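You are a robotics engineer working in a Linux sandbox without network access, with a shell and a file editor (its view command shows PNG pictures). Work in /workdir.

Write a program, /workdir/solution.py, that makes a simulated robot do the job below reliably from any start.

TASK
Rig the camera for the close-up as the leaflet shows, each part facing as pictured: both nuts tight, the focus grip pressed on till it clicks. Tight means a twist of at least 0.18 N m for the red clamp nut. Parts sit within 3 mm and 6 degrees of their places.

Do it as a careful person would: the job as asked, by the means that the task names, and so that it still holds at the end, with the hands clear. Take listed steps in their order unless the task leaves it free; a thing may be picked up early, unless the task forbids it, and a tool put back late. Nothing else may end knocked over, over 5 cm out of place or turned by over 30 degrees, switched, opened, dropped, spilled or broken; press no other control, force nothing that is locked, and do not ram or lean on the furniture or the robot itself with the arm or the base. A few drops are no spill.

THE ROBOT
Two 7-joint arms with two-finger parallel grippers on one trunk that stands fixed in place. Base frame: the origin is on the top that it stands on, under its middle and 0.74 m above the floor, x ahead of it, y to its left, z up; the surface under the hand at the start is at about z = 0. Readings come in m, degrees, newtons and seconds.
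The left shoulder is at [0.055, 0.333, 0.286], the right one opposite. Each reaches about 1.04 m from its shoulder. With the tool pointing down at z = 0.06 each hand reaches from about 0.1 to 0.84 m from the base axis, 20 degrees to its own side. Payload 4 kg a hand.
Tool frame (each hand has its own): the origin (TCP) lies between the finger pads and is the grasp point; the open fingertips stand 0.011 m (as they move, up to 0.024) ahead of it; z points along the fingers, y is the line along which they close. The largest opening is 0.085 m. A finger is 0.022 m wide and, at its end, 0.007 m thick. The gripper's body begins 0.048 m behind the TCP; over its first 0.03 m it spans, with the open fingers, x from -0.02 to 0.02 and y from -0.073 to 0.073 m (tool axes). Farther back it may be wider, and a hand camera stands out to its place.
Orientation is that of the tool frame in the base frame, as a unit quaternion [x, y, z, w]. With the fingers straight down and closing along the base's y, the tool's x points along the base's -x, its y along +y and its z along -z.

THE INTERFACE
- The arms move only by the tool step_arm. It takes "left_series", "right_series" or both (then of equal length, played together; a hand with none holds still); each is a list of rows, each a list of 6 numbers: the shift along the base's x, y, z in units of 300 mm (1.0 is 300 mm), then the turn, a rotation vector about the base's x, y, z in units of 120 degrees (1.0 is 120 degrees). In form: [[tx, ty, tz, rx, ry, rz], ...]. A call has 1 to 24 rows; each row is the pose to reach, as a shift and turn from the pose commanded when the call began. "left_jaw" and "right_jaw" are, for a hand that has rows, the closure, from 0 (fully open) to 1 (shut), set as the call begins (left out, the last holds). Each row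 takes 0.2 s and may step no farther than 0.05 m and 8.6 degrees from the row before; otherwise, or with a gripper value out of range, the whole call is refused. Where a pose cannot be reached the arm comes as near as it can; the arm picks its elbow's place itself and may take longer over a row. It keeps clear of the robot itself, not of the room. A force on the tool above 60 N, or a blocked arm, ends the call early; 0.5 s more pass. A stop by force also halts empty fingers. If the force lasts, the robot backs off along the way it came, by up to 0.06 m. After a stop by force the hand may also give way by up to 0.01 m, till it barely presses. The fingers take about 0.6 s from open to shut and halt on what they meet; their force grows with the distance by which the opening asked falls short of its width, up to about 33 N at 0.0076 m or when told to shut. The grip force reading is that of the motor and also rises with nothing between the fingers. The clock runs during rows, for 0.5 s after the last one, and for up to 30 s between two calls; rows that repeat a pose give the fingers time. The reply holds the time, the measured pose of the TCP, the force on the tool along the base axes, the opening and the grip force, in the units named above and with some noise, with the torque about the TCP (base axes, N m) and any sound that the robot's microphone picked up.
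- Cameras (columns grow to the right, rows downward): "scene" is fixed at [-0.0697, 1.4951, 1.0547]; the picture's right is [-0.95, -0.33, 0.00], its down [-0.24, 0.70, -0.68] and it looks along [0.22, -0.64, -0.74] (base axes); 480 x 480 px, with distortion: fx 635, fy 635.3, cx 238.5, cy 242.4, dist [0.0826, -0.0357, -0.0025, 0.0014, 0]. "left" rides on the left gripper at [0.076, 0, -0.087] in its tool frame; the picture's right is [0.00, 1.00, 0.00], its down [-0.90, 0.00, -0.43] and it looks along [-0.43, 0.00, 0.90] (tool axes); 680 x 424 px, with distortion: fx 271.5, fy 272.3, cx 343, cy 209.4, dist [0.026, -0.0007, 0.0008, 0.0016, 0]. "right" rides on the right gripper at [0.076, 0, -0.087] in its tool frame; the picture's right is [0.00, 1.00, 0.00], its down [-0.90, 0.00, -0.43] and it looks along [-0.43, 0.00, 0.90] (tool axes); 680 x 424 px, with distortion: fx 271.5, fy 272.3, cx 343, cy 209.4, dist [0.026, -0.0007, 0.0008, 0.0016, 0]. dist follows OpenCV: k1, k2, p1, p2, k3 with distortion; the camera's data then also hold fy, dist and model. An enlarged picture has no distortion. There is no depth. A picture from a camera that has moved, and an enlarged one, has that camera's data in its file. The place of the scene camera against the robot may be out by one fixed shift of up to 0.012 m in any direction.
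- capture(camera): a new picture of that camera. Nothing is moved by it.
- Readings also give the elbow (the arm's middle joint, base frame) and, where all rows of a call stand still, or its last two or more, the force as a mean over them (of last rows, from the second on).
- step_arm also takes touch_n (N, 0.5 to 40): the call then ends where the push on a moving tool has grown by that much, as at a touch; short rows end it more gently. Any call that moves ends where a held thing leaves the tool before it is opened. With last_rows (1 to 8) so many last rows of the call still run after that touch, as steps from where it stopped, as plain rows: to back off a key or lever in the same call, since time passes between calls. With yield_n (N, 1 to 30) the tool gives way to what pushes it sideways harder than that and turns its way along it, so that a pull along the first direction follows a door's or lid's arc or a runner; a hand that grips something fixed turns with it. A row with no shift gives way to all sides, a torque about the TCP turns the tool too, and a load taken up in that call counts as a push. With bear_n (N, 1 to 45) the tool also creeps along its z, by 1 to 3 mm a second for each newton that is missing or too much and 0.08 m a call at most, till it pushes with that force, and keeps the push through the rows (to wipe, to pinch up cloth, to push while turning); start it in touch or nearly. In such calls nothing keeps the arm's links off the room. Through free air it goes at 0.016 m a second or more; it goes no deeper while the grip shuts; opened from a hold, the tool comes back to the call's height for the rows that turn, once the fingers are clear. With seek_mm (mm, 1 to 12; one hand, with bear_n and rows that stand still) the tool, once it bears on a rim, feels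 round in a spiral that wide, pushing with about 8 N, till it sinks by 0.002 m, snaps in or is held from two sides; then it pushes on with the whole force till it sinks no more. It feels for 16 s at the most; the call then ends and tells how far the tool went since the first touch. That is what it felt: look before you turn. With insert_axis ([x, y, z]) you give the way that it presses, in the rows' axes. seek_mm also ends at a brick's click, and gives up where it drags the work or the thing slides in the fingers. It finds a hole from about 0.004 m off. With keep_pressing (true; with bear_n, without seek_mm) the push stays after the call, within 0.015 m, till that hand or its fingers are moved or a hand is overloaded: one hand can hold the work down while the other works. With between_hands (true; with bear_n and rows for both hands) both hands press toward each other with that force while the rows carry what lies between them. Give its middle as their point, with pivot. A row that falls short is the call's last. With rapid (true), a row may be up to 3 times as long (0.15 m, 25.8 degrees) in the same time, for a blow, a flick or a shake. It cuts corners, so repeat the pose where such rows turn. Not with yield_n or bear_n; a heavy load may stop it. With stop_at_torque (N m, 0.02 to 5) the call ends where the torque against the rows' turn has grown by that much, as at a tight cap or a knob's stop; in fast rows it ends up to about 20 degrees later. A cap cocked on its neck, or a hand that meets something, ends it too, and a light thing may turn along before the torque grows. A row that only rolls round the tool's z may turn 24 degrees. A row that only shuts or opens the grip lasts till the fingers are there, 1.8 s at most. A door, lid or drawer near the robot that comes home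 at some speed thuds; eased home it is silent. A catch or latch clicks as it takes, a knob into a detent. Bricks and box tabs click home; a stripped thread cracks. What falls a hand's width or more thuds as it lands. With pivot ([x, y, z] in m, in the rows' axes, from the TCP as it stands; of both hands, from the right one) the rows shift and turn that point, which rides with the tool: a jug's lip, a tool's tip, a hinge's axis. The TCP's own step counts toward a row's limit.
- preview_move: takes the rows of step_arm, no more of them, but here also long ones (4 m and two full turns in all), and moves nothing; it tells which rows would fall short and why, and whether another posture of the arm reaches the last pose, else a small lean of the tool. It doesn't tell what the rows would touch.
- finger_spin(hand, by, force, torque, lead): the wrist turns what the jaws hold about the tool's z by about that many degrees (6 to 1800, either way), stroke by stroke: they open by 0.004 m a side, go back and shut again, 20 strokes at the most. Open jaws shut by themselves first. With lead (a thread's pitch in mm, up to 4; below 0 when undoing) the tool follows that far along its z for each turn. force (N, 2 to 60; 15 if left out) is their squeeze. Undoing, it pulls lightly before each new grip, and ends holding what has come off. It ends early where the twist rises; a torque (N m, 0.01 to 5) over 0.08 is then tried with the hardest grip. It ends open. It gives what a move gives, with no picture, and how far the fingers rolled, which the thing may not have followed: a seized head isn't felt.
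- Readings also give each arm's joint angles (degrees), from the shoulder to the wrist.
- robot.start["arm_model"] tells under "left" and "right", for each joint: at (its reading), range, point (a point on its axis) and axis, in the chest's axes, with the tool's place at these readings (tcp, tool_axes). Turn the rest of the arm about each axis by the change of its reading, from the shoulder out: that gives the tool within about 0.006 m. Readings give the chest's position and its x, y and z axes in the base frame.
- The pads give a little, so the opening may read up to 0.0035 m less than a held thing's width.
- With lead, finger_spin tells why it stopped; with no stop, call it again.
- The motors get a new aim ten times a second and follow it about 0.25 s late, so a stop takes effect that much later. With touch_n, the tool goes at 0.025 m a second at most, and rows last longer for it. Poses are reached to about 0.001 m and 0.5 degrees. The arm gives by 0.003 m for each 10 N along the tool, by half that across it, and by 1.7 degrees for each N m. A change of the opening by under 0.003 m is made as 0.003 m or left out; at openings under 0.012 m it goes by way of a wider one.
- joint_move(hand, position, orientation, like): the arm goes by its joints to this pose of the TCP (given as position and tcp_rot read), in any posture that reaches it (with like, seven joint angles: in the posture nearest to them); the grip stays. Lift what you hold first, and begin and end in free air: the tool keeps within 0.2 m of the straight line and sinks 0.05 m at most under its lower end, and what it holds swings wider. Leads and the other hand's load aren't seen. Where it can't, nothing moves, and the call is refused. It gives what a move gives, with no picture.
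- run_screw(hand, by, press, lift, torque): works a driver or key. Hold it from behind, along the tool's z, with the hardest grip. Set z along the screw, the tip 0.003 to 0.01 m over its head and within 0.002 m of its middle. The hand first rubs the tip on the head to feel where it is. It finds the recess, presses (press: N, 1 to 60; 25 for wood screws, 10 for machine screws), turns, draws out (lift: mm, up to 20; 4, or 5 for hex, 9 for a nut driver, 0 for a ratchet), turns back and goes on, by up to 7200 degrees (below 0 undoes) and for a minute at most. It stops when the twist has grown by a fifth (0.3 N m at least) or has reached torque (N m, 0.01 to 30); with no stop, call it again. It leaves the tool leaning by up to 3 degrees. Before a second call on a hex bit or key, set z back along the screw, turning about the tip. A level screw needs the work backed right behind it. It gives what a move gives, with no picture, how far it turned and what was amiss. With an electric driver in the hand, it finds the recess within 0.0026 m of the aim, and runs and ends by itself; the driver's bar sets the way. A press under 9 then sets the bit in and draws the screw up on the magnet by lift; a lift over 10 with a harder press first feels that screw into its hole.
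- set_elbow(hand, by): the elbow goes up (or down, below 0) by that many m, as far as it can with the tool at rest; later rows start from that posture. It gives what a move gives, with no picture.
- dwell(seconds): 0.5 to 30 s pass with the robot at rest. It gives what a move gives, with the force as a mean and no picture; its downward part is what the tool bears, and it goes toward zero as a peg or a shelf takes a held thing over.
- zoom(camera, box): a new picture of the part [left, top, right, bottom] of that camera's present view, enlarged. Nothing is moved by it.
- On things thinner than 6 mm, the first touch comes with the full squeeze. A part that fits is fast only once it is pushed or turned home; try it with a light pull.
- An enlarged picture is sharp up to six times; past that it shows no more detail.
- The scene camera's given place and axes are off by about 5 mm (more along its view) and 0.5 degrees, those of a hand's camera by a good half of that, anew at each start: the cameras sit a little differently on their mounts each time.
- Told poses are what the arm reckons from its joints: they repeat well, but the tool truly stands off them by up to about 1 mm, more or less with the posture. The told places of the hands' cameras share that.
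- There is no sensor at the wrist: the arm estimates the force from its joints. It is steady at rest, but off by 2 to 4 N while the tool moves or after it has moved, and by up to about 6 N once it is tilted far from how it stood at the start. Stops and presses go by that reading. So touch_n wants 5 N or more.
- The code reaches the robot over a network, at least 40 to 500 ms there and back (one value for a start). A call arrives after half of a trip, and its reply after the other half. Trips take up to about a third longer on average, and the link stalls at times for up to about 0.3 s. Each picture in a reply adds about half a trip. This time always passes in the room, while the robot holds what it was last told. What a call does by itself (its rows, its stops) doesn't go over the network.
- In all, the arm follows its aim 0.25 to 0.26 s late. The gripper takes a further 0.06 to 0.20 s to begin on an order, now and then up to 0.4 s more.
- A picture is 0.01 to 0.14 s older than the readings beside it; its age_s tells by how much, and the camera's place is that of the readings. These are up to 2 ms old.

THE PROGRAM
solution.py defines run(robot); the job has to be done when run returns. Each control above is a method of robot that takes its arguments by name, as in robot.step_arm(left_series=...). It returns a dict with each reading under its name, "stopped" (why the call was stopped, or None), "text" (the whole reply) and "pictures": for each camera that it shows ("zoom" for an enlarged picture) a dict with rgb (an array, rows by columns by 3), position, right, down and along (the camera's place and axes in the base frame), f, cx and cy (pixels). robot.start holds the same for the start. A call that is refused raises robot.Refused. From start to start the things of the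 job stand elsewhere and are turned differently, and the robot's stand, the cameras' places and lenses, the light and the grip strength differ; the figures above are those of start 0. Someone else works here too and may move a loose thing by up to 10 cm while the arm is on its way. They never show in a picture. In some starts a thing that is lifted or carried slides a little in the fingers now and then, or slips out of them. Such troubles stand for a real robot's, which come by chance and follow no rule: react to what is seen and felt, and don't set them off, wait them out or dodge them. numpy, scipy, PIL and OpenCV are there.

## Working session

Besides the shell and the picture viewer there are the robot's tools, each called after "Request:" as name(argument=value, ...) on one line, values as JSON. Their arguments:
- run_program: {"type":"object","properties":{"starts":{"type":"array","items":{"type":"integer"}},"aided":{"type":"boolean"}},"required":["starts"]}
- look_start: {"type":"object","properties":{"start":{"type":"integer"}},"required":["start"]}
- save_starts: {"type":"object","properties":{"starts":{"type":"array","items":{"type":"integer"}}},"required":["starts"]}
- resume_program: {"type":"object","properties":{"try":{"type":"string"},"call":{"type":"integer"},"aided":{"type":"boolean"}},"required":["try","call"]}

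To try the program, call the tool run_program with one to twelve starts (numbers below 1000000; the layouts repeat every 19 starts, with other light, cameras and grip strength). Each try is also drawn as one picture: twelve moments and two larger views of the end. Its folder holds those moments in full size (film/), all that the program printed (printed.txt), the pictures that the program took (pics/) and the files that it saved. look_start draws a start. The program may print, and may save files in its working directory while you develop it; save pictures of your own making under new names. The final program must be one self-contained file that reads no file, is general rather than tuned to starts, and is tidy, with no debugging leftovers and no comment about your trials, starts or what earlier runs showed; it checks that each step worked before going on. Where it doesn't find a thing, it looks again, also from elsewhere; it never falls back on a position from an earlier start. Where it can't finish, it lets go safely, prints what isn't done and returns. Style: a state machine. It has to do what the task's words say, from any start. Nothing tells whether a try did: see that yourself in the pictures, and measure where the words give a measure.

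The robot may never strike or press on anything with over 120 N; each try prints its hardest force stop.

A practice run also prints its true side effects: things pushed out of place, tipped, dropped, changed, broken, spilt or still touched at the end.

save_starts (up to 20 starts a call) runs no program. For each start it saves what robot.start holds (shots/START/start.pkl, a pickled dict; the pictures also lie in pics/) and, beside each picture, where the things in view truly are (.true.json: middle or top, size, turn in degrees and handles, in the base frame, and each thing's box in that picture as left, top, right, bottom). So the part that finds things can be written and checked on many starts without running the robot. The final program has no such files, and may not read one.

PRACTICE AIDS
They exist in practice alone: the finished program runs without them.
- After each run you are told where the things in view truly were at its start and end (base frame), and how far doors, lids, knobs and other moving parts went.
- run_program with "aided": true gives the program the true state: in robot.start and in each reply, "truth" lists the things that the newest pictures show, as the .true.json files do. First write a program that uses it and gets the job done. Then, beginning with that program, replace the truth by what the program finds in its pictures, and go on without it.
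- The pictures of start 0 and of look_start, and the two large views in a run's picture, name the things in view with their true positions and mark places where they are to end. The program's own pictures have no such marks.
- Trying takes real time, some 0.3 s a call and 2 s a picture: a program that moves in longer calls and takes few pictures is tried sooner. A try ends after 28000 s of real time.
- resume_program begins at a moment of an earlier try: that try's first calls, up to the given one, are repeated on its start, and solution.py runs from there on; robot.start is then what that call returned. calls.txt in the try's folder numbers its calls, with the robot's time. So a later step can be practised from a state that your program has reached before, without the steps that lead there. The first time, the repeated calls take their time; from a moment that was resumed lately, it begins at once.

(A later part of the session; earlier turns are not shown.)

```bash
cd /workdir; cat w/src/30_vision.py
```

```text
# ---------------------------------------------------------------- pictures and fitting

HUES = {RED: (2, 14, 0.4), YELLOW: (55, 22, 0.2), TEAL: (182, 16, 0.25), PURPLE: (286, 18, 0.25),
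        GREEN: (128, 28, 0.25), ORANGE: (25, 14, 0.4), BLUE: (220, 14, 0.35), SLATE: (214, 16, 0.13)}
ON_TABLE = np.array([0.03, 0.03, 0.0002, 0.001, 0.001, 0.5])
TABLE_POINTS = np.stack(np.meshgrid(np.arange(0, 0.52, 0.012), np.arange(-0.6, 1.1, 0.012), [0]), -1).reshape(-1, 3)


def ramp(values, zero, one):
    return np.clip((values - zero) / (one - zero), 0, 1)


def likeness(colours, tint):
    """How well colours (rows by columns by 3, relative to the table's grey) suit a tint, from 0 to 1."""
    hue, saturation, value = np.moveaxis(cv2.cvtColor(colours.astype(np.float32), cv2.COLOR_RGB2HSV), -1, 0)
    saturation = saturation * value / (value + 0.1)
    if tint in HUES:
        middle, spread, least = HUES[tint]
        return ramp(np.abs(wrap(hue - middle)), spread * 1.4, spread * 0.7) * ramp(saturation, least * 0.6, least * 1.2)
    if tint == SCREEN:
        return ramp(value, 0.5, 0.8)
    zero, one = {DARK: (0.95, 0.6), HOLE: (0.9, 0.5), METAL: (0.7, 1.3), WHITE: (0.9, 1.3), CHROME: (0, 1.2)}[tint]
    return ramp(value, zero, one) * ramp(saturation, 0.32, 0.18)


def sample(image, pixels):
    return cv2.remap(image, pixels.astype(np.float32), None, cv2.INTER_LINEAR, borderMode=cv2.BORDER_CONSTANT)


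def structure(image, blur):
    """The colour structure tensor (xx, xy, yy) of an image, relative to its local brightness."""
    image = cv2.GaussianBlur(image.astype(np.float32), (0, 0), blur)
    level = cv2.blur(cv2.blur(image.mean(2), (15, 15)), (15, 15))[..., None] + 25
    gx, gy = (cv2.Sobel(image, cv2.CV_32F, dx, 1 - dx) * ((blur + 0.6) / 8) / level for dx in (1, 0))
    third = np.full((1, 3), 1 / 3, np.float32)
    return np.dstack([cv2.transform(product, third) for product in (gx * gx, gx * gy, gy * gy)])


def edge_strength(tensor, nx, ny):
    """How strong an edge with this normal is, less what points the other way."""
    xx, xy, yy = np.moveaxis(tensor, -1, 0)
    across = xx * (nx * nx) + xy * (2 * nx * ny) + yy * (ny * ny)
    return np.sqrt(np.maximum(across, 0)) - 1.5 * np.sqrt(np.maximum(xx + yy - across, 0))


class View:
    """An undistorted picture with its camera's pose (x right, y down, z along the view)."""

    def __init__(self, rgb, frame, f, cx, cy, blockers=()):
        self.rgb, self.frame, self.f, self.centre = rgb, frame, f, np.array([cx, cy])
        self.size = np.array(rgb.shape[1::-1])
        self.blockers = list(blockers)
        self.tensors = {}

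    @property
    def eye(self):
        return self.frame[:3, 3]

    @cached_property
    def grey(self):
        """The table's colour in this picture."""
        points = TABLE_POINTS[self.sees(TABLE_POINTS)]
        colours = sample(self.rgb, self.project(points)[None])[0] if len(points) else np.zeros((0, 3))
        colours = colours[(np.ptp(colours, axis=1) < 0.3 * colours.max(1)) & (colours.min(1) > 70)]
        return np.median(colours, 0).astype(np.float32) if len(colours) > 8 else np.full(3, 150, np.float32)

    @cached_property
    def open_area(self):
        """A coarse mask (one cell for 4 x 4 pixels) of what no blocker hides."""
        pixels = np.stack(np.meshgrid(*(np.arange(1.5, n, 4) for n in self.size)), -1)
        rays, free = self.rays(pixels.reshape(-1, 2)), np.ones(pixels.shape[:2], bool)
        for shape, frame in self.blockers:
            free &= np.isinf(shape.cast(apply(inverse(frame), self.eye), rays @ frame[:3, :3])[0]).reshape(free.shape)
        return cv2.erode(np.float32(free), np.ones((3, 3)), borderValue=0)

    def project(self, points):
        local = (points - self.eye) @ self.frame[:3, :3]
        return local[..., :2] / np.maximum(local[..., 2:], 1e-6) * self.f + self.centre

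    def rays(self, pixels):
        local = (np.asarray(pixels, float) - self.centre) / self.f
        return unit(np.concatenate([local, np.ones_like(local[..., :1])], -1) @ self.frame[:3, :3].T)

    def inside(self, pixels, margin=2):
        return ((pixels > margin) & (pixels < self.size - 1 - margin)).all(-1)

    def sees(self, points, others=()):
        """Which points are in the picture and not behind a blocker or one of the (shape, pose) pairs."""
        seen = self.inside(self.project(points))
        seen[seen] = ~hidden(self.eye, points[seen], self.blockers + list(others))
        return seen

    def tensor(self, blur):
        if blur not in self.tensors:
            self.tensors[blur] = structure(self.rgb, blur)
        return self.tensors[blur]


def hidden(eye, points, solids):
    """Which points lie behind one of the (shape, pose) pairs as seen from the eye."""
    result = np.zeros(len(points), bool)
    if not len(points):
        return result
    rays, distance = unit(points - eye), np.linalg.norm(points - eye, axis=1)
    for shape, frame in solids:
        toward = apply(frame, shape.middle) - eye
        if toward @ toward - (rays @ toward).max() ** 2 < shape.radius ** 2:
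            result |= shape.cast(apply(inverse(frame), eye), rays @ frame[:3, :3])[0] < distance - 0.6 * MM
    return result


@dataclass
class Edges:
    """Model edge points in one view and the picture's edges near each; offsets are in metres."""
    view: View
    points: np.ndarray
    normals: np.ndarray
    offsets: np.ndarray
    weights: np.ndarray
    pixel: float

    @property
    def matched(self):
        tolerance = max(1.2 * self.pixel, 0.45 * MM)
        return np.minimum((self.weights * (np.abs(self.offsets) < tolerance)).max(1) * 2, 1)


def find_edges(view, shape, frame, reach, others=()):
    if not view.inside(view.project(apply(frame, np.vstack([shape.corners, shape.middle]))), -60).any():
        return None
    pixel = np.linalg.norm(apply(frame, shape.middle) - view.eye) / view.f
    points, along = shape.outline(apply(inverse(frame), view.eye), max(2.5 * pixel, shape.radius / 70))
    points, along = apply(frame, points), along @ frame[:3, :3].T
    seen = view.sees(points, others)
    points, along = points[seen], along[seen]
    if not len(points):
        return None
    normals = unit(np.cross(along, points - view.eye))
    pixels = view.project(points)
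    tangent = unit(view.project(points + along * MM) - pixels)
    across = tangent[:, ::-1] * [1, -1]
    per_metre = ((view.project(points + normals * MM) - pixels) * across).sum(1) / MM
    blur = 1.6 if reach > 14 * pixel else 0.8
    half = int(min(max(reach / pixel, 4), 90) / blur) + 1
    steps = np.arange(-half, half + 1) * blur
    line = pixels[:, None] + across[:, None] * steps[None, :, None]
    strength = np.mean([edge_strength(sample(view.tensor(blur), line + tangent[:, None] * k * blur),
                                      across[:, :1], across[:, 1:]) for k in (-2, 0, 2)], axis=0)
    before, at, after = strength[:, :-2], strength[:, 1:-1], strength[:, 2:]
    peak = (at > before) & (at >= after) & (at > 0.006)
    fine = (before - after) / (2 * np.minimum(before - 2 * at + after, -1e-9))
    weights = np.where(peak, at ** 2 / (at ** 2 + 0.03 ** 2) + np.minimum(at, 0.3), 0)
    offsets = (steps[1:-1] + np.where(peak, fine, 0) * blur) / per_metre[:, None]
    best = np.argsort(-weights, axis=1)[:, :6]
    return Edges(view, points, normals, *(np.take_along_axis(v, best, 1) for v in (offsets, weights)), pixel)


def solve_edges(found, slopes, prior_slopes, prior_gaps, reach):
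    """The parameter step that lays the model edges on the picture's, matching ever more strictly."""
    slopes = np.vstack(slopes)
    offsets, weights = (np.vstack([getattr(e, key) for e in found]) for key in ('offsets', 'weights'))
    floor = np.concatenate([np.full(len(e.points), max(0.8 * e.pixel, 0.22 * MM)) for e in found])
    step = np.zeros(slopes.shape[1])
    for spread in np.geomspace(reach / 2, max(reach / 8, 0.2 * MM), 8):
        sigma = np.maximum(spread, floor)
        gaps = offsets - (slopes @ step)[:, None]
        match = weights * np.exp(-0.5 * (gaps / sigma[:, None]) ** 2)
        match /= match.sum(1, keepdims=True) + 0.15
        trust = 1 / (6 * floor) ** 2
        normal = (slopes.T * (match.sum(1) * trust)) @ slopes + prior_slopes.T @ prior_slopes
        step = np.linalg.solve(normal, slopes.T @ ((match * offsets).sum(1) * trust) + prior_slopes.T @ prior_gaps)
    return step


def shrinking(reach):
    """Ever smaller search distances, ending near a millimetre."""
    return np.geomspace(reach, min(reach, 1.2 * MM), 2 + int(math.log2(max(reach / (2 * MM), 1))))


def slopes_about(edges, origin):
    return np.c_[edges.normals, np.cross(edges.points - origin, edges.normals)]


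def edges_of(pieces, frame, views, reach, others):
    """The edges of a rigid set of (shape, pose within the frame) pieces, which may hide each other."""
    placed = [(shape, frame @ offset) for shape, offset in pieces]
    found = (find_edges(view, *piece, reach, placed[:i] + placed[i + 1:] + list(others))
             for view in views for i, piece in enumerate(placed))
    return [edges for edges in found if edges]


def fit(pieces, start, views, reach, slack=ON_TABLE, others=(), axes=np.eye(3)):
    """The pose near `start` that suits the pictures' edges; slack is its freedom along and about the axes."""
    frame, prior = start, np.kron(np.eye(2), axes.T) / np.asarray(slack)[:, None]
    for distance in shrinking(reach):
        found = edges_of(pieces, frame, views, distance, others)
        if found:
            slopes = [slopes_about(e, frame[:3, 3]) for e in found]
            frame = nudged(frame, solve_edges(found, slopes, prior, prior @ difference(frame, start), distance))
    return frame


def calibrate(pieces, frame, views, correction, reach, others=()):
    """Fits a thing on the table and the camera's seat on the hand together, and corrects the views."""
    start = frame
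    prior = np.diag(1 / np.r_[ON_TABLE, [2.5 * MM] * 3, [math.radians(0.35)] * 3])
    for distance in [reach, *shrinking(reach), 1.2 * MM]:
        found = edges_of(pieces, frame, views, distance, others)
        if not found:
            break
        slopes = [np.c_[slopes_about(e, frame[:3, 3]),
                        -slopes_about(e, e.view.eye) @ np.kron(np.eye(2), e.view.frame[:3, :3])] for e in found]
        gaps = np.r_[difference(frame, start), difference(correction, np.eye(4))]
        step = solve_edges(found, slopes, prior, prior @ gaps, distance)
        frame, change = nudged(frame, step[:6]), nudged(np.eye(4), step[6:])
        correction = correction @ change
        for view in views:
            view.frame = view.frame @ change
    return frame, correction


def alone(shape):
    return [(shape, np.eye(4))]


@dataclass
class Verdict:
    """How well pictures bear out a pose: the shares of edges and colours found, and how much was in view."""
    edges: float = 0.0
    colours: float = 0.0
    extent: float = 0.0

    @property
    def score(self):
        return self.edges * (0.3 + 0.7 * self.colours) * self.extent / (self.extent + 0.1)


def judge(shape, frame, views, others=()):
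    edges, colours, weights, extent = [], {}, [], 0.0
    skin = apply(frame, shape.probe)
    for view in views:
        found = find_edges(view, shape, frame, MM, others)
        if found is None:
            continue
        rays = unit(skin - view.eye)
        depth, face = shape.cast(apply(inverse(frame), view.eye), rays @ frame[:3, :3])
        front = np.abs(depth - np.linalg.norm(skin - view.eye, axis=1)) < MM
        seen = front & view.sees(skin, others)
        if not seen.any():
            continue
        share = seen.sum() / front.sum()
        extent += share
        edges.append(found.matched.mean())
        weights.append(share ** 2 / max(found.pixel, MM))
        observed, tints = sample(view.rgb, view.project(skin[seen])[None]) / view.grey, shape.tints[face[seen]]
        for tint in set(tints):
            colours.setdefault(tint, []).append(likeness(observed[:, tints == tint], tint)[0])
    if not edges:
        return Verdict()
    colours = [np.concatenate(values) for values in colours.values()]
    return Verdict(np.average(edges, weights=weights),
                   np.average([c.mean() for c in colours], weights=[len(c) ** 0.5 for c in colours]), extent)


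class Sweep:
    """Pictures laid over each other on level planes, where a thing's upper edges coincide at their height."""
    CELL, LAYER, BINS = 2.5 * MM, 4 * MM, 8

    def __init__(self, views, low, high, border=0.09):
        self.views, self.pad = views, int(border / self.CELL) + 2
        self.origin = np.asarray(low[:2]) - self.pad * self.CELL
        count = ((np.asarray(high[:2]) - low[:2]) / self.CELL).astype(int) + 2 * self.pad
        self.grid = np.stack(np.meshgrid(*(np.arange(n) for n in count)), -1) * self.CELL + self.origin
        self.maps = {}

    def flattened(self, layer):
        """Each view's colours on the plane, with a weight for how well it sees each cell."""
        x, y = self.origin
        for view in self.views:
            plane = np.array([[self.CELL, 0, x], [0, self.CELL, y], [0, 0, layer * self.LAYER]])
            plane[:, 2] -= view.eye
            lens = np.array([[view.f, 0, view.centre[0]], [0, view.f, view.centre[1]], [0, 0, 1]])
            onto = lens @ view.frame[:3, :3].T @ plane
            flags, size = cv2.INTER_LINEAR | cv2.WARP_INVERSE_MAP, self.grid.shape[1::-1]
            coarse = np.array([[0.25, 0, -0.375], [0, 0.25, -0.375], [0, 0, 1]])
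            weight = cv2.warpPerspective(view.open_area, coarse @ onto, size, flags=flags)
            offset = np.float32(self.grid - view.eye[:2])
            weight *= (offset @ view.frame[:2, 2] + plane[2, 2] * view.frame[2, 2] > 0)
            weight /= (1 + (offset ** 2).sum(-1) / plane[2, 2] ** 2) ** 1.5
            if weight.any():
                yield cv2.warpPerspective(view.rgb, onto, size, flags=flags, borderMode=cv2.BORDER_REPLICATE), weight, view

    def prepare(self, layer, tints):
        tints = [tint for tint in tints if (layer, tint) not in self.maps]
        channels = [] if (layer, -1) in self.maps else list(range(-self.BINS, 0))
        if not tints + channels:
            return
        sums = {key: np.zeros(self.grid.shape[:2], np.float32) for key in tints + channels}
        total = np.full(self.grid.shape[:2], 0.1, np.float32)
        for image, weight, view in self.flattened(layer):
            total += weight
            for tint in tints:
                sums[tint] += likeness(image / view.grey, tint) * weight
            tensor = structure(image, 0.6) if channels else None
            for channel in channels:
                angle = channel * math.pi / self.BINS
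                strength = np.maximum(edge_strength(tensor, math.cos(angle), math.sin(angle)), 0)
                sums[channel] += strength / (strength + 0.04) * weight
        for key, values in sums.items():
            levels = np.uint8(values / total * 255 + 0.5)
            self.maps[layer, key] = cv2.dilate(levels, np.ones((3, 3))) if key < 0 else levels

    def tally(self, points, channels):
        """For each place of the origin, the mean of the maps under the points."""
        rows, columns = np.array(self.grid.shape[:2]) - 2 * self.pad
        total = np.zeros((rows, columns), np.uint32)
        cells = np.clip(np.round(points[:, :2] / self.CELL).astype(int) + self.pad, 0, 2 * self.pad)
        for (i, j), z, channel in zip(cells, points[:, 2], channels):
            total += self.maps[round(z / self.LAYER), channel][j:j + rows, i:i + columns]
        return np.float32(total) / (255 * len(points))

    def search(self, shape, resting, period, count):
        """The likeliest poses of a shape in a resting pose whose look repeats every `period` degrees."""
        above = apply(inverse(resting), UP * 6)
        rim, along = shape.outline(above, shape.radius / 12)
        rim, along = apply(resting, rim), along @ resting[:3, :3].T
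        rim, along = rim[np.abs(along[:, 2]) < 0.7], along[np.abs(along[:, 2]) < 0.7]
        rays = unit(shape.probe - above)
        depth, face = shape.cast(above, rays)
        top = np.flatnonzero(np.abs(depth - np.linalg.norm(shape.probe - above, axis=1)) < MM)
        top = top[::len(top) // 40 + 1]
        patches, tints = apply(resting, shape.probe[top]), shape.tints[face[top]]
        for layer in {round(z / self.LAYER) for z in np.r_[rim[:, 2], patches[:, 2]]}:
            self.prepare(layer, set(tints[np.round(patches[:, 2] / self.LAYER) == layer]))
        yaws = np.arange(0, period, min(15, math.degrees(2.2 * self.CELL / shape.radius)))
        best, best_yaw = 0, 0
        for yaw in yaws:
            spin = pose(yaw=yaw)
            bins = np.round((np.arctan2(along[:, 1], along[:, 0]) + math.radians(yaw + 90)) / math.pi * self.BINS)
            scores = (self.tally(apply(spin, rim), bins.astype(int) % self.BINS - self.BINS)
                      * (0.15 + self.tally(apply(spin, patches), tints)))
            best, best_yaw = np.maximum(best, scores), np.where(scores > best, yaw, best_yaw)
        peaks = np.argwhere(best == cv2.dilate(best, np.ones((9, 9))))
        peaks = peaks[np.argsort(-best[tuple(peaks.T)])[:count]]
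        return [(float(best[j, i]), pose(*self.grid[j + self.pad, i + self.pad], 0, best_yaw[j, i]) @ resting)
                for j, i in peaks]
```

```bash
cd /workdir; cat w/src/40_bench.py w/src/50_arm.py
```

```text
# ---------------------------------------------------------------- what stands on the table

@dataclass(eq=False)
class Thing:
    """A recognised thing; `local` is its pose in its host's frame, or in the base frame if it has no host."""
    kind: str
    local: np.ndarray
    host: 'Thing' = None

    @property
    def shape(self):
        return SHAPES[self.kind]

    @property
    def frame(self):
        return self.host.frame @ self.local if self.host else self.local

    @property
    def centre(self):
        return apply(self.frame, self.shape.middle)

    def put(self, frame, host=None):
        self.host, self.local = host, inverse(host.frame) @ frame if host else frame


def nearest_gap(points, solids, limit):
    """The least distance of the points from the (shape, pose) pairs, up to a limit."""
    low, high = points.min(0), points.max(0)
    for shape, frame in solids:
        corners = apply(frame, shape.corners)
        if (corners.min(0) - limit < high).all() and (corners.max(0) + limit > low).all():
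            local = (points - frame[:3, 3]) @ frame[:3, :3]
            local = local[((local > shape.low - max(limit, 0)) & (local < shape.high + max(limit, 0))).all(1)]
            if len(local):
                limit = min(limit, shape.distance(local).min())
    return limit


def table_slack(kind):
    """The lens may lie in its cradle, and a rod in its rack or beside it."""
    return ON_TABLE + np.array([0, 0, {'lens': 3, 'rod': 1}.get(kind, 0) * MM, 0, 0, 0])


class Bench:
    """The recognised things, the fixed obstacles and a map of where the table is bare."""

    def __init__(self, shoulders):
        self.things = []
        self.robot = [(SHAPES['trunk'], np.eye(4))] + [(SHAPES['column'], pose(*at[:2])) for at in shoulders]
        self.stands = []
        self.cells, self.bare = np.zeros((0, 3)), np.zeros(0, bool)
        self.clutter = None
        self.rejected = []

    def all_of(self, kind):
        return [thing for thing in self.things if thing.kind == kind]

    @property
    def sled(self):
        return self.all_of('sled')[0]

    def family(self, thing):
        """The thing and all that is mounted on it."""
        return [thing] + [member for child in self.things if child.host is thing for member in self.family(child)]

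    def top_of(self, thing, *without):
        return max(apply(member.frame, member.shape.corners)[:, 2].max()
                   for member in self.family(thing) if member not in without)

    def pieces(self, thing):
        return [(member.shape, inverse(thing.frame) @ member.frame) for member in self.family(thing)]

    def solids(self, *without):
        return [(thing.shape, thing.frame) for thing in self.things if thing not in without] + self.robot + self.stands

    def missing(self, kind):
        return max(sum(step[0] == kind for step in LEAFLET), 1) - len(self.all_of(kind))

    def is_taken(self, shape, frame):
        """Whether a thing at this pose would lie inside something known."""
        core = apply(frame, (shape.probe[::4] + shape.middle) / 2)
        inside = sum(other.distance(apply(inverse(at), core)) < 0 for other, at in self.solids())
        return np.mean(inside > 0) > 0.12

    def best_match(self, kind, frame, views, reach, others):
        """Fits a kind near a pose, also turned end for end if that looks alike; gives its verdict and pose."""
        shape, starts = SHAPES[kind], [frame]
        if KINDS[kind].period == 360 and kind != 'sled':
            starts.append(frame @ shift(shape.middle) @ pose(yaw=180) @ shift(-shape.middle))
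        frames = [fit(alone(shape), start, views, reach, table_slack(kind), others) for start in starts]
        return max(((judge(shape, at, views, others), at) for at in frames), key=lambda pair: pair[0].score)

    def recognise(self, kind, sweep, strictness=1.0, restings=None):
        """Adds as many things of a kind as are missing and can be made out in the sweep."""
        shape, traits = SHAPES[kind], KINDS[kind]
        guesses = [guess for resting in restings or [pose(z=traits.rest * MM)]
                   for guess in sweep.search(shape, resting, traits.period or 1, 14)]
        guesses = [frame for _, frame in sorted(guesses, key=lambda guess: -guess[0])
                   if sum(name == kind and apart(frame, at)[0] < 0.015 for name, at in self.rejected) < 2]
        while self.missing(kind) > 0:
            others = self.solids()
            guesses = [frame for frame in guesses if not self.is_taken(shape, frame)]
            matches = [self.best_match(kind, frame, sweep.views, 5 * MM, others) for frame in guesses[:4]]
            matches = [(verdict.score, at) for verdict, at in matches if not self.is_taken(shape, at)]
            score, frame = max(matches, key=lambda pair: pair[0], default=(0, None))
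            if score < traits.proof * strictness:
                return
            self.things.append(Thing(kind, frame))

    def recognise_all(self, views, strictness=1.0):
        """Looks for everything that is missing in the kit's part of the table, large things first."""
        y = self.sled.frame[1, 3]
        sweep = Sweep(views, (-0.04, y - 0.46), (0.7, y + 0.42), 0.16)
        for kind in KINDS:
            if self.missing(kind) > 0 and kind in CARDS and self.all_of('card rack'):
                middle = self.all_of('card rack')[0].frame[:2, 3]
                self.recognise(kind, Sweep(views, middle - 0.08, middle + 0.08), strictness)
            if self.missing(kind) > 0:
                self.recognise(kind, sweep, strictness)
            if kind == 'rod rack' and not self.stands:
                self.place_leaflets(views)
        return sweep

    def place_leaflets(self, views):
        """The leaflet leans behind the racks; the place to its right belongs to another job's leaflet."""
        guesses = [pose(*(rack.frame[:2, 3] + offset)) for kind, offset in
                   (('card rack', (0.035, 0.26)), ('rod rack', (0.045, 0))) for rack in self.all_of(kind)]
        guesses.append(pose(*(self.sled.frame[:2, 3] + (0.15, 0))))
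        slack = ON_TABLE * [1, 1, 1, 1, 1, 0.05]
        frames = [fit(alone(SHAPES['leaflet']), guess, views, 0.012, slack, self.solids()) for guess in guesses]
        frame = max(frames, key=lambda at: judge(SHAPES['leaflet'], at, views, self.solids()).edges)
        self.stands = [(SHAPES['leaflet stand'], frame @ pose(y=y)) for y in (0, -0.68)]

    def map_table(self, sweep):
        """Marks where the table is bare, and where something low stands that is no part of the kit."""
        shares = []
        for layer in (0, 3):
            plain_sum, total = 0, 0
            for image, weight, view in sweep.flattened(layer):
                colours = cv2.blur(image / view.grey, (3, 3))
                value, spread = colours.max(2), np.ptp(colours, axis=2)
                plain_sum += weight * ((spread < 0.11 * value) & (value > 0.55) & (value < 1.42))
                total += weight
            shares.append((plain_sum / (total + 1e-6), total))
        step = (slice(sweep.pad, -sweep.pad, 3),) * 2
        self.cells = np.dstack([sweep.grid[step], np.full(sweep.grid[step].shape[:2], 0.01)]).reshape(-1, 3)
        self.bare = ((shares[0][0] > 0.5) & (shares[0][1] > 0.3))[step].ravel()
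        foreign = ((shares[1][0] < 0.12) & (shares[1][1] > 0.6))[step].ravel()
        for shape, frame in self.solids():
            foreign &= shape.distance(apply(inverse(frame), self.cells)) > 0.016
        self.clutter = cKDTree(np.vstack([self.cells[foreign], -UP]))

    def free_spots(self):
        """Places on bare table near the sled, each with the radius that is free round it."""
        taken = ~self.bare
        for shape, frame in self.solids():
            taken |= shape.distance(apply(inverse(frame), self.cells)) < 0.004
        room = cKDTree(self.cells[taken]).query(self.cells)[0]
        offset = self.cells - self.sled.centre
        room[(np.abs(offset[:, 1]) > 0.37) | (self.cells[:, 0] > 0.5) | (self.cells[:, 0] < 0.05)] = 0
        spots = []
        while room.max() > 0.025 and len(spots) < 14:
            best = room.argmax()
            spots.append((self.cells[best, :2], room[best]))
            room[np.linalg.norm(self.cells - self.cells[best], axis=1) < 0.06] = 0
        return spots


# ---------------------------------------------------------------- the arms

UPPER_ARM, FOREARM, WRIST = 0.4208, 0.3143, 0.3095
FULL_OPENING = 0.0853
STRAIGHT_DOWN = np.diag([-1.0, 1.0, -1.0, 1.0])


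class Setback(Exception):
    """A step did not work out; the state machine decides what to try next."""


def fingertip(width):
    """How far the fingertips stand ahead of the TCP at an opening."""
    return math.sqrt(0.0571 ** 2 - (width / 2 - 0.005) ** 2) - 0.032


@lru_cache(maxsize=None)
def gripper_shape(millimetres, slack=0.0):
    """Fingers, links and palm at an opening; slack (mm) pads them for hiding parts of a picture."""
    inner, tip = millimetres / 2, fingertip(millimetres * MM) / MM
    solids = [box(both(20 + slack), both(40), (-100, -47), DARK)]
    for side in (-1, 1):
        def slab(half, corners):
            return (*(np.array([(x, side * y, z) for y, z in corners]) for x in both(half + slack)), DARK)
        near, far, end = inner - slack / 2, inner + 7.3 + slack, tip + 2 * slack
        solids += [slab(11, [(near, end), (far, end), (far, tip - 38), (near, tip - 38)]),
                   slab(9, [(inner + 7, tip - 9), (far + 2, tip - 9), (far + 3, tip - 38), (inner + 7, tip - 38)]),
                   slab(19.5, [(inner + 1, end - 38), (inner + 13, end - 34), (inner + 32 + slack, end - 46),
                               (72 + slack, -90), (8, -100)])]
    return Shape(solids)


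WRIST_SKIN = Shape([drum(2, (0, 0), 40, (-310, -90), DARK), box((-53, -30), both(20), (-128, -78), DARK),
                    box((38, 96), both(20), (-112, -68), DARK), box((35, 92), both(47), (-180, -130), DARK)]).skin(0.02)


@lru_cache(maxsize=None)
def hand_skin(millimetres, spacing):
    """Surface points of the whole hand: the pads first, then the rest."""
    points = gripper_shape(millimetres).skin(spacing)
    pads = points[:, 2] > fingertip(millimetres * MM) - 0.034
    rest = points[~pads]
    rest = rest[np.unique(np.round(rest / 0.009), axis=0, return_index=True)[1]]
    return points[pads], np.vstack([rest, WRIST_SKIN])


def tool_pose(position, yaw, lean=(0.0, 0.0)):
    """The tool pointing down at a yaw, then leaning about its own x and y (degrees)."""
    return pose(*position, yaw) @ STRAIGHT_DOWN @ turn([lean[0], lean[1], 0], 1)


def yaw_and_lean(tool):
    """The inverse of tool_pose for the orientation."""
    up = -tool[2, :3]
    axis = np.cross(up, UP)
    lean = unit(axis) * math.degrees(math.atan2(np.linalg.norm(axis), up[2]))
    return yaw_of(tool @ turn(-lean, 1) @ STRAIGHT_DOWN), lean[:2]


class Arm:
    """One arm with its gripper and hand camera."""

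    def __init__(self, link, side):
        self.link, self.side, self.sign = link, side, 1 if side == 'left' else -1
        self.shoulder = np.array(link.reply['chest position']) if 'chest position' in link.reply else UP * 0.2856
        base = link.robot.start['arm_model'][side]['point']
        self.shoulder = self.shoulder + [base[0][0], base[0][1], base[1][2]]
        self.lens = link.robot.start['pictures'][side]
        self.told_mount = inverse(self.tool) @ frame_of(self.lens)
        self.correction = np.eye(4)
        self.calibrated = False
        self.aim, self.samples = self.tool, 1

    def reading(self, name):
        return self.link.reply[f'{self.side}_{name}']

    @property
    def tool(self):
        frame = shift(self.reading('position'))
        frame[:3, :3] = Rotation.from_quat(self.reading('tcp_rot')).as_matrix()
        return frame

    @property
    def width(self):
        return self.reading('grip_width')

    @property
    def mount(self):
        return self.told_mount @ self.correction

    def posture(self, tool):
        """Joint angles and elbow with the elbow up, or None where the pose is out of reach."""
        wrist = tool[:3, 3] - WRIST * tool[:3, 2] - self.shoulder
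        cosine = (wrist @ wrist - UPPER_ARM ** 2 - FOREARM ** 2) / (2 * UPPER_ARM * FOREARM)
        if not -0.8 < cosine < 0.975:
            return None
        bend, bearing = math.acos(cosine), math.atan2(wrist[1], wrist[0])
        lift = (math.atan2(math.hypot(*wrist[:2]), wrist[2])
                - math.atan2(FOREARM * math.sin(bend), UPPER_ARM + FOREARM * cosine))
        out, aside = (np.array([math.cos(a), math.sin(a), 0]) for a in (bearing, bearing + math.pi / 2))
        forearm = out * math.sin(lift + bend) + UP * math.cos(lift + bend)
        under = out * math.cos(lift + bend) - UP * math.sin(lift + bend)
        hand = np.array([under, aside, forearm]) @ tool[:3, :3]
        joints = np.degrees([-self.sign * bearing, lift, 0, bend, self.sign * math.atan2(hand[1, 2], hand[0, 2]),
                             math.acos(np.clip(hand[2, 2], -1, 1)), self.sign * math.atan2(-hand[2, 1], hand[2, 0])])
        if not 12 < joints[5] < 113 or abs(joints[0]) > 150 or abs(joints[4]) > 100:
            return None
        return joints, self.shoulder + UPPER_ARM * (out * math.sin(lift) + UP * math.cos(lift))

    def links(self, tool):
        """Points along the upper arm, forearm and hand, or None where the pose is out of reach."""
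        posture = self.posture(tool)
        if posture is None:
            return None
        joints = [self.shoulder, posture[1], tool[:3, 3] - WRIST * tool[:3, 2], tool[:3, 3]]
        return np.vstack([np.linspace(a, b, 6) for a, b in zip(joints, joints[1:])])

    def polar(self, tool):
        """Radius and bearing from the shoulder, height, yaw and the two leans."""
        offset, (yaw, lean) = tool[:2, 3] - self.shoulder[:2], yaw_and_lean(tool)
        return np.r_[np.hypot(*offset), math.degrees(math.atan2(offset[1], offset[0])), tool[2, 3], yaw, lean]

    def at_polar(self, radius, bearing, height, yaw, *lean):
        place = apply(pose(*self.shoulder[:2], 0, bearing), (radius, 0, height))
        return tool_pose(place, yaw, lean or (0, 0))

    def swing(self, start, goal, bulge=0.0, pace=1.0):
        """Poses on an arc round the shoulder; the hand rolls the way that keeps its last joint within range."""
        first, last = self.polar(start), self.polar(goal)
        postures = [self.posture(at) for at in (start, goal)]
        rolls = [posture[0][6] if posture else self.sign * wrap(at[1] + 180 - at[3])
                 for posture, at in zip(postures, (first, last))]
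        rolls[0] += 360 * round((self.reading('joint angles')[6] - rolls[0]) / 360)
        yaw = first[3] + last[1] - first[1] - self.sign * (rolls[1] - rolls[0])
        last[3] = yaw + wrap(last[3] - yaw)
        step = last - first
        length = np.linalg.norm([abs(step[0]) + 3.2 * abs(bulge), step[2],
                                 math.radians(step[1]) * (max(first[0], last[0]) + max(bulge, 0))])
        count = int(max(length / 0.044, np.linalg.norm(step[3:]) / 7.5) / pace) + 1
        return [self.at_polar(*(first + step * t + [bulge * math.sin(math.pi * t), 0, 0, 0, 0, 0]))
                for t in np.arange(1, count + 1) / count]

    def play(self, poses, width=None, **options):
        """Runs through the poses, one a row; gives why it stopped early, or None."""
        if width is not None:
            options[f'{self.side}_jaw'] = float(np.clip(1 - width / FULL_OPENING, 0, 1))
        for first in range(0, len(poses), 20):
            batch = poses[first:first + 20]
            steps = [difference(self.aim, goal) for goal in batch]
            rows = [np.r_[step[:3] / 0.3, np.degrees(step[3:]) / 120].tolist() for step in steps]
            reply = self.link.call('step_arm', **{f'{self.side}_series': rows}, **options)
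            distance, angle = apart(self.tool, batch[-1])
            if reply['stopped'] or distance > 3 * MM or angle > 1.5:
                self.forget_aim()
                if reply['stopped'] or distance > 6 * MM or angle > 4:
                    return reply['stopped'] or 'it fell short'
            else:
                self.samples += 1
                self.aim = nudged(batch[-1], difference(batch[-1], self.tool) * max(1 / self.samples, 0.15))
        return None

    def forget_aim(self):
        """Rows count from the commanded pose; after a stop the measured pose is all that is known of it."""
        self.aim, self.samples = self.tool, 1

    def set_width(self, width):
        return self.play([self.aim], width)

    def raise_elbow(self):
        posture = self.posture(self.tool)
        sag = posture[1][2] - self.reading('elbow')[2] if posture else 0.0
        if sag > 0.07:
            self.link.call('set_elbow', hand=self.side, by=float(sag))

    def look(self, points=None, margin=0.0):
        """A picture enlarged on the given points, or of the whole view."""
        size = np.array(self.lens['rgb'].shape[1::-1])
        low, high = np.zeros(2), size
        if points is not None:
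            wide = View(self.lens['rgb'], self.tool @ self.mount, self.lens['f'], self.lens['cx'], self.lens['cy'])
            pixels = np.clip(wide.project(points), 0, size)
            pad = margin * wide.f / np.linalg.norm(points.mean(0) - wide.eye) + 4
            low, high = np.maximum(pixels.min(0) - pad, 0), np.minimum(pixels.max(0) + pad, size)
            half = size / 2 * np.clip(((high - low) / size).max(), 0.2, 1)
            middle = np.clip((low + high) / 2, half, size - half)
            low, high = middle - half, middle + half
        picture = self.link.call('zoom', camera=self.side, box=[int(round(v)) for v in (*low, *high)])['pictures']['zoom']
        fingers = (gripper_shape(round(self.width / MM), 1.5), self.tool)
        return View(picture['rgb'], frame_of(picture) @ self.correction, picture['f'], picture['cx'], picture['cy'],
                    [fingers])


def between(start, goal, pace):
    """Evenly spaced poses on the straight way to the goal."""
    step = difference(start, goal)
    count = max(1, math.ceil(max(np.linalg.norm(step[:3]) / pace, math.degrees(np.linalg.norm(step[3:])) / 7)))
    return [nudged(start, step * (i + 1) / count) for i in range(count)]


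def frame_of(picture):
    frame = shift(picture['position'])
    frame[:3, :3] = Rotation.from_matrix(np.c_[picture['right'], picture['down'], picture['along']]).as_matrix()
    return frame


class Link:
    """The robot and its latest reply."""

    def __init__(self, robot):
        self.robot, self.reply = robot, robot.start

    def call(self, name, **arguments):
        try:
            reply = getattr(self.robot, name)(**arguments)
        except self.robot.Refused as refusal:
            raise Setback(f'{name} was refused: {refusal}') from None
        self.reply = {**self.reply, **reply}
        return reply
```

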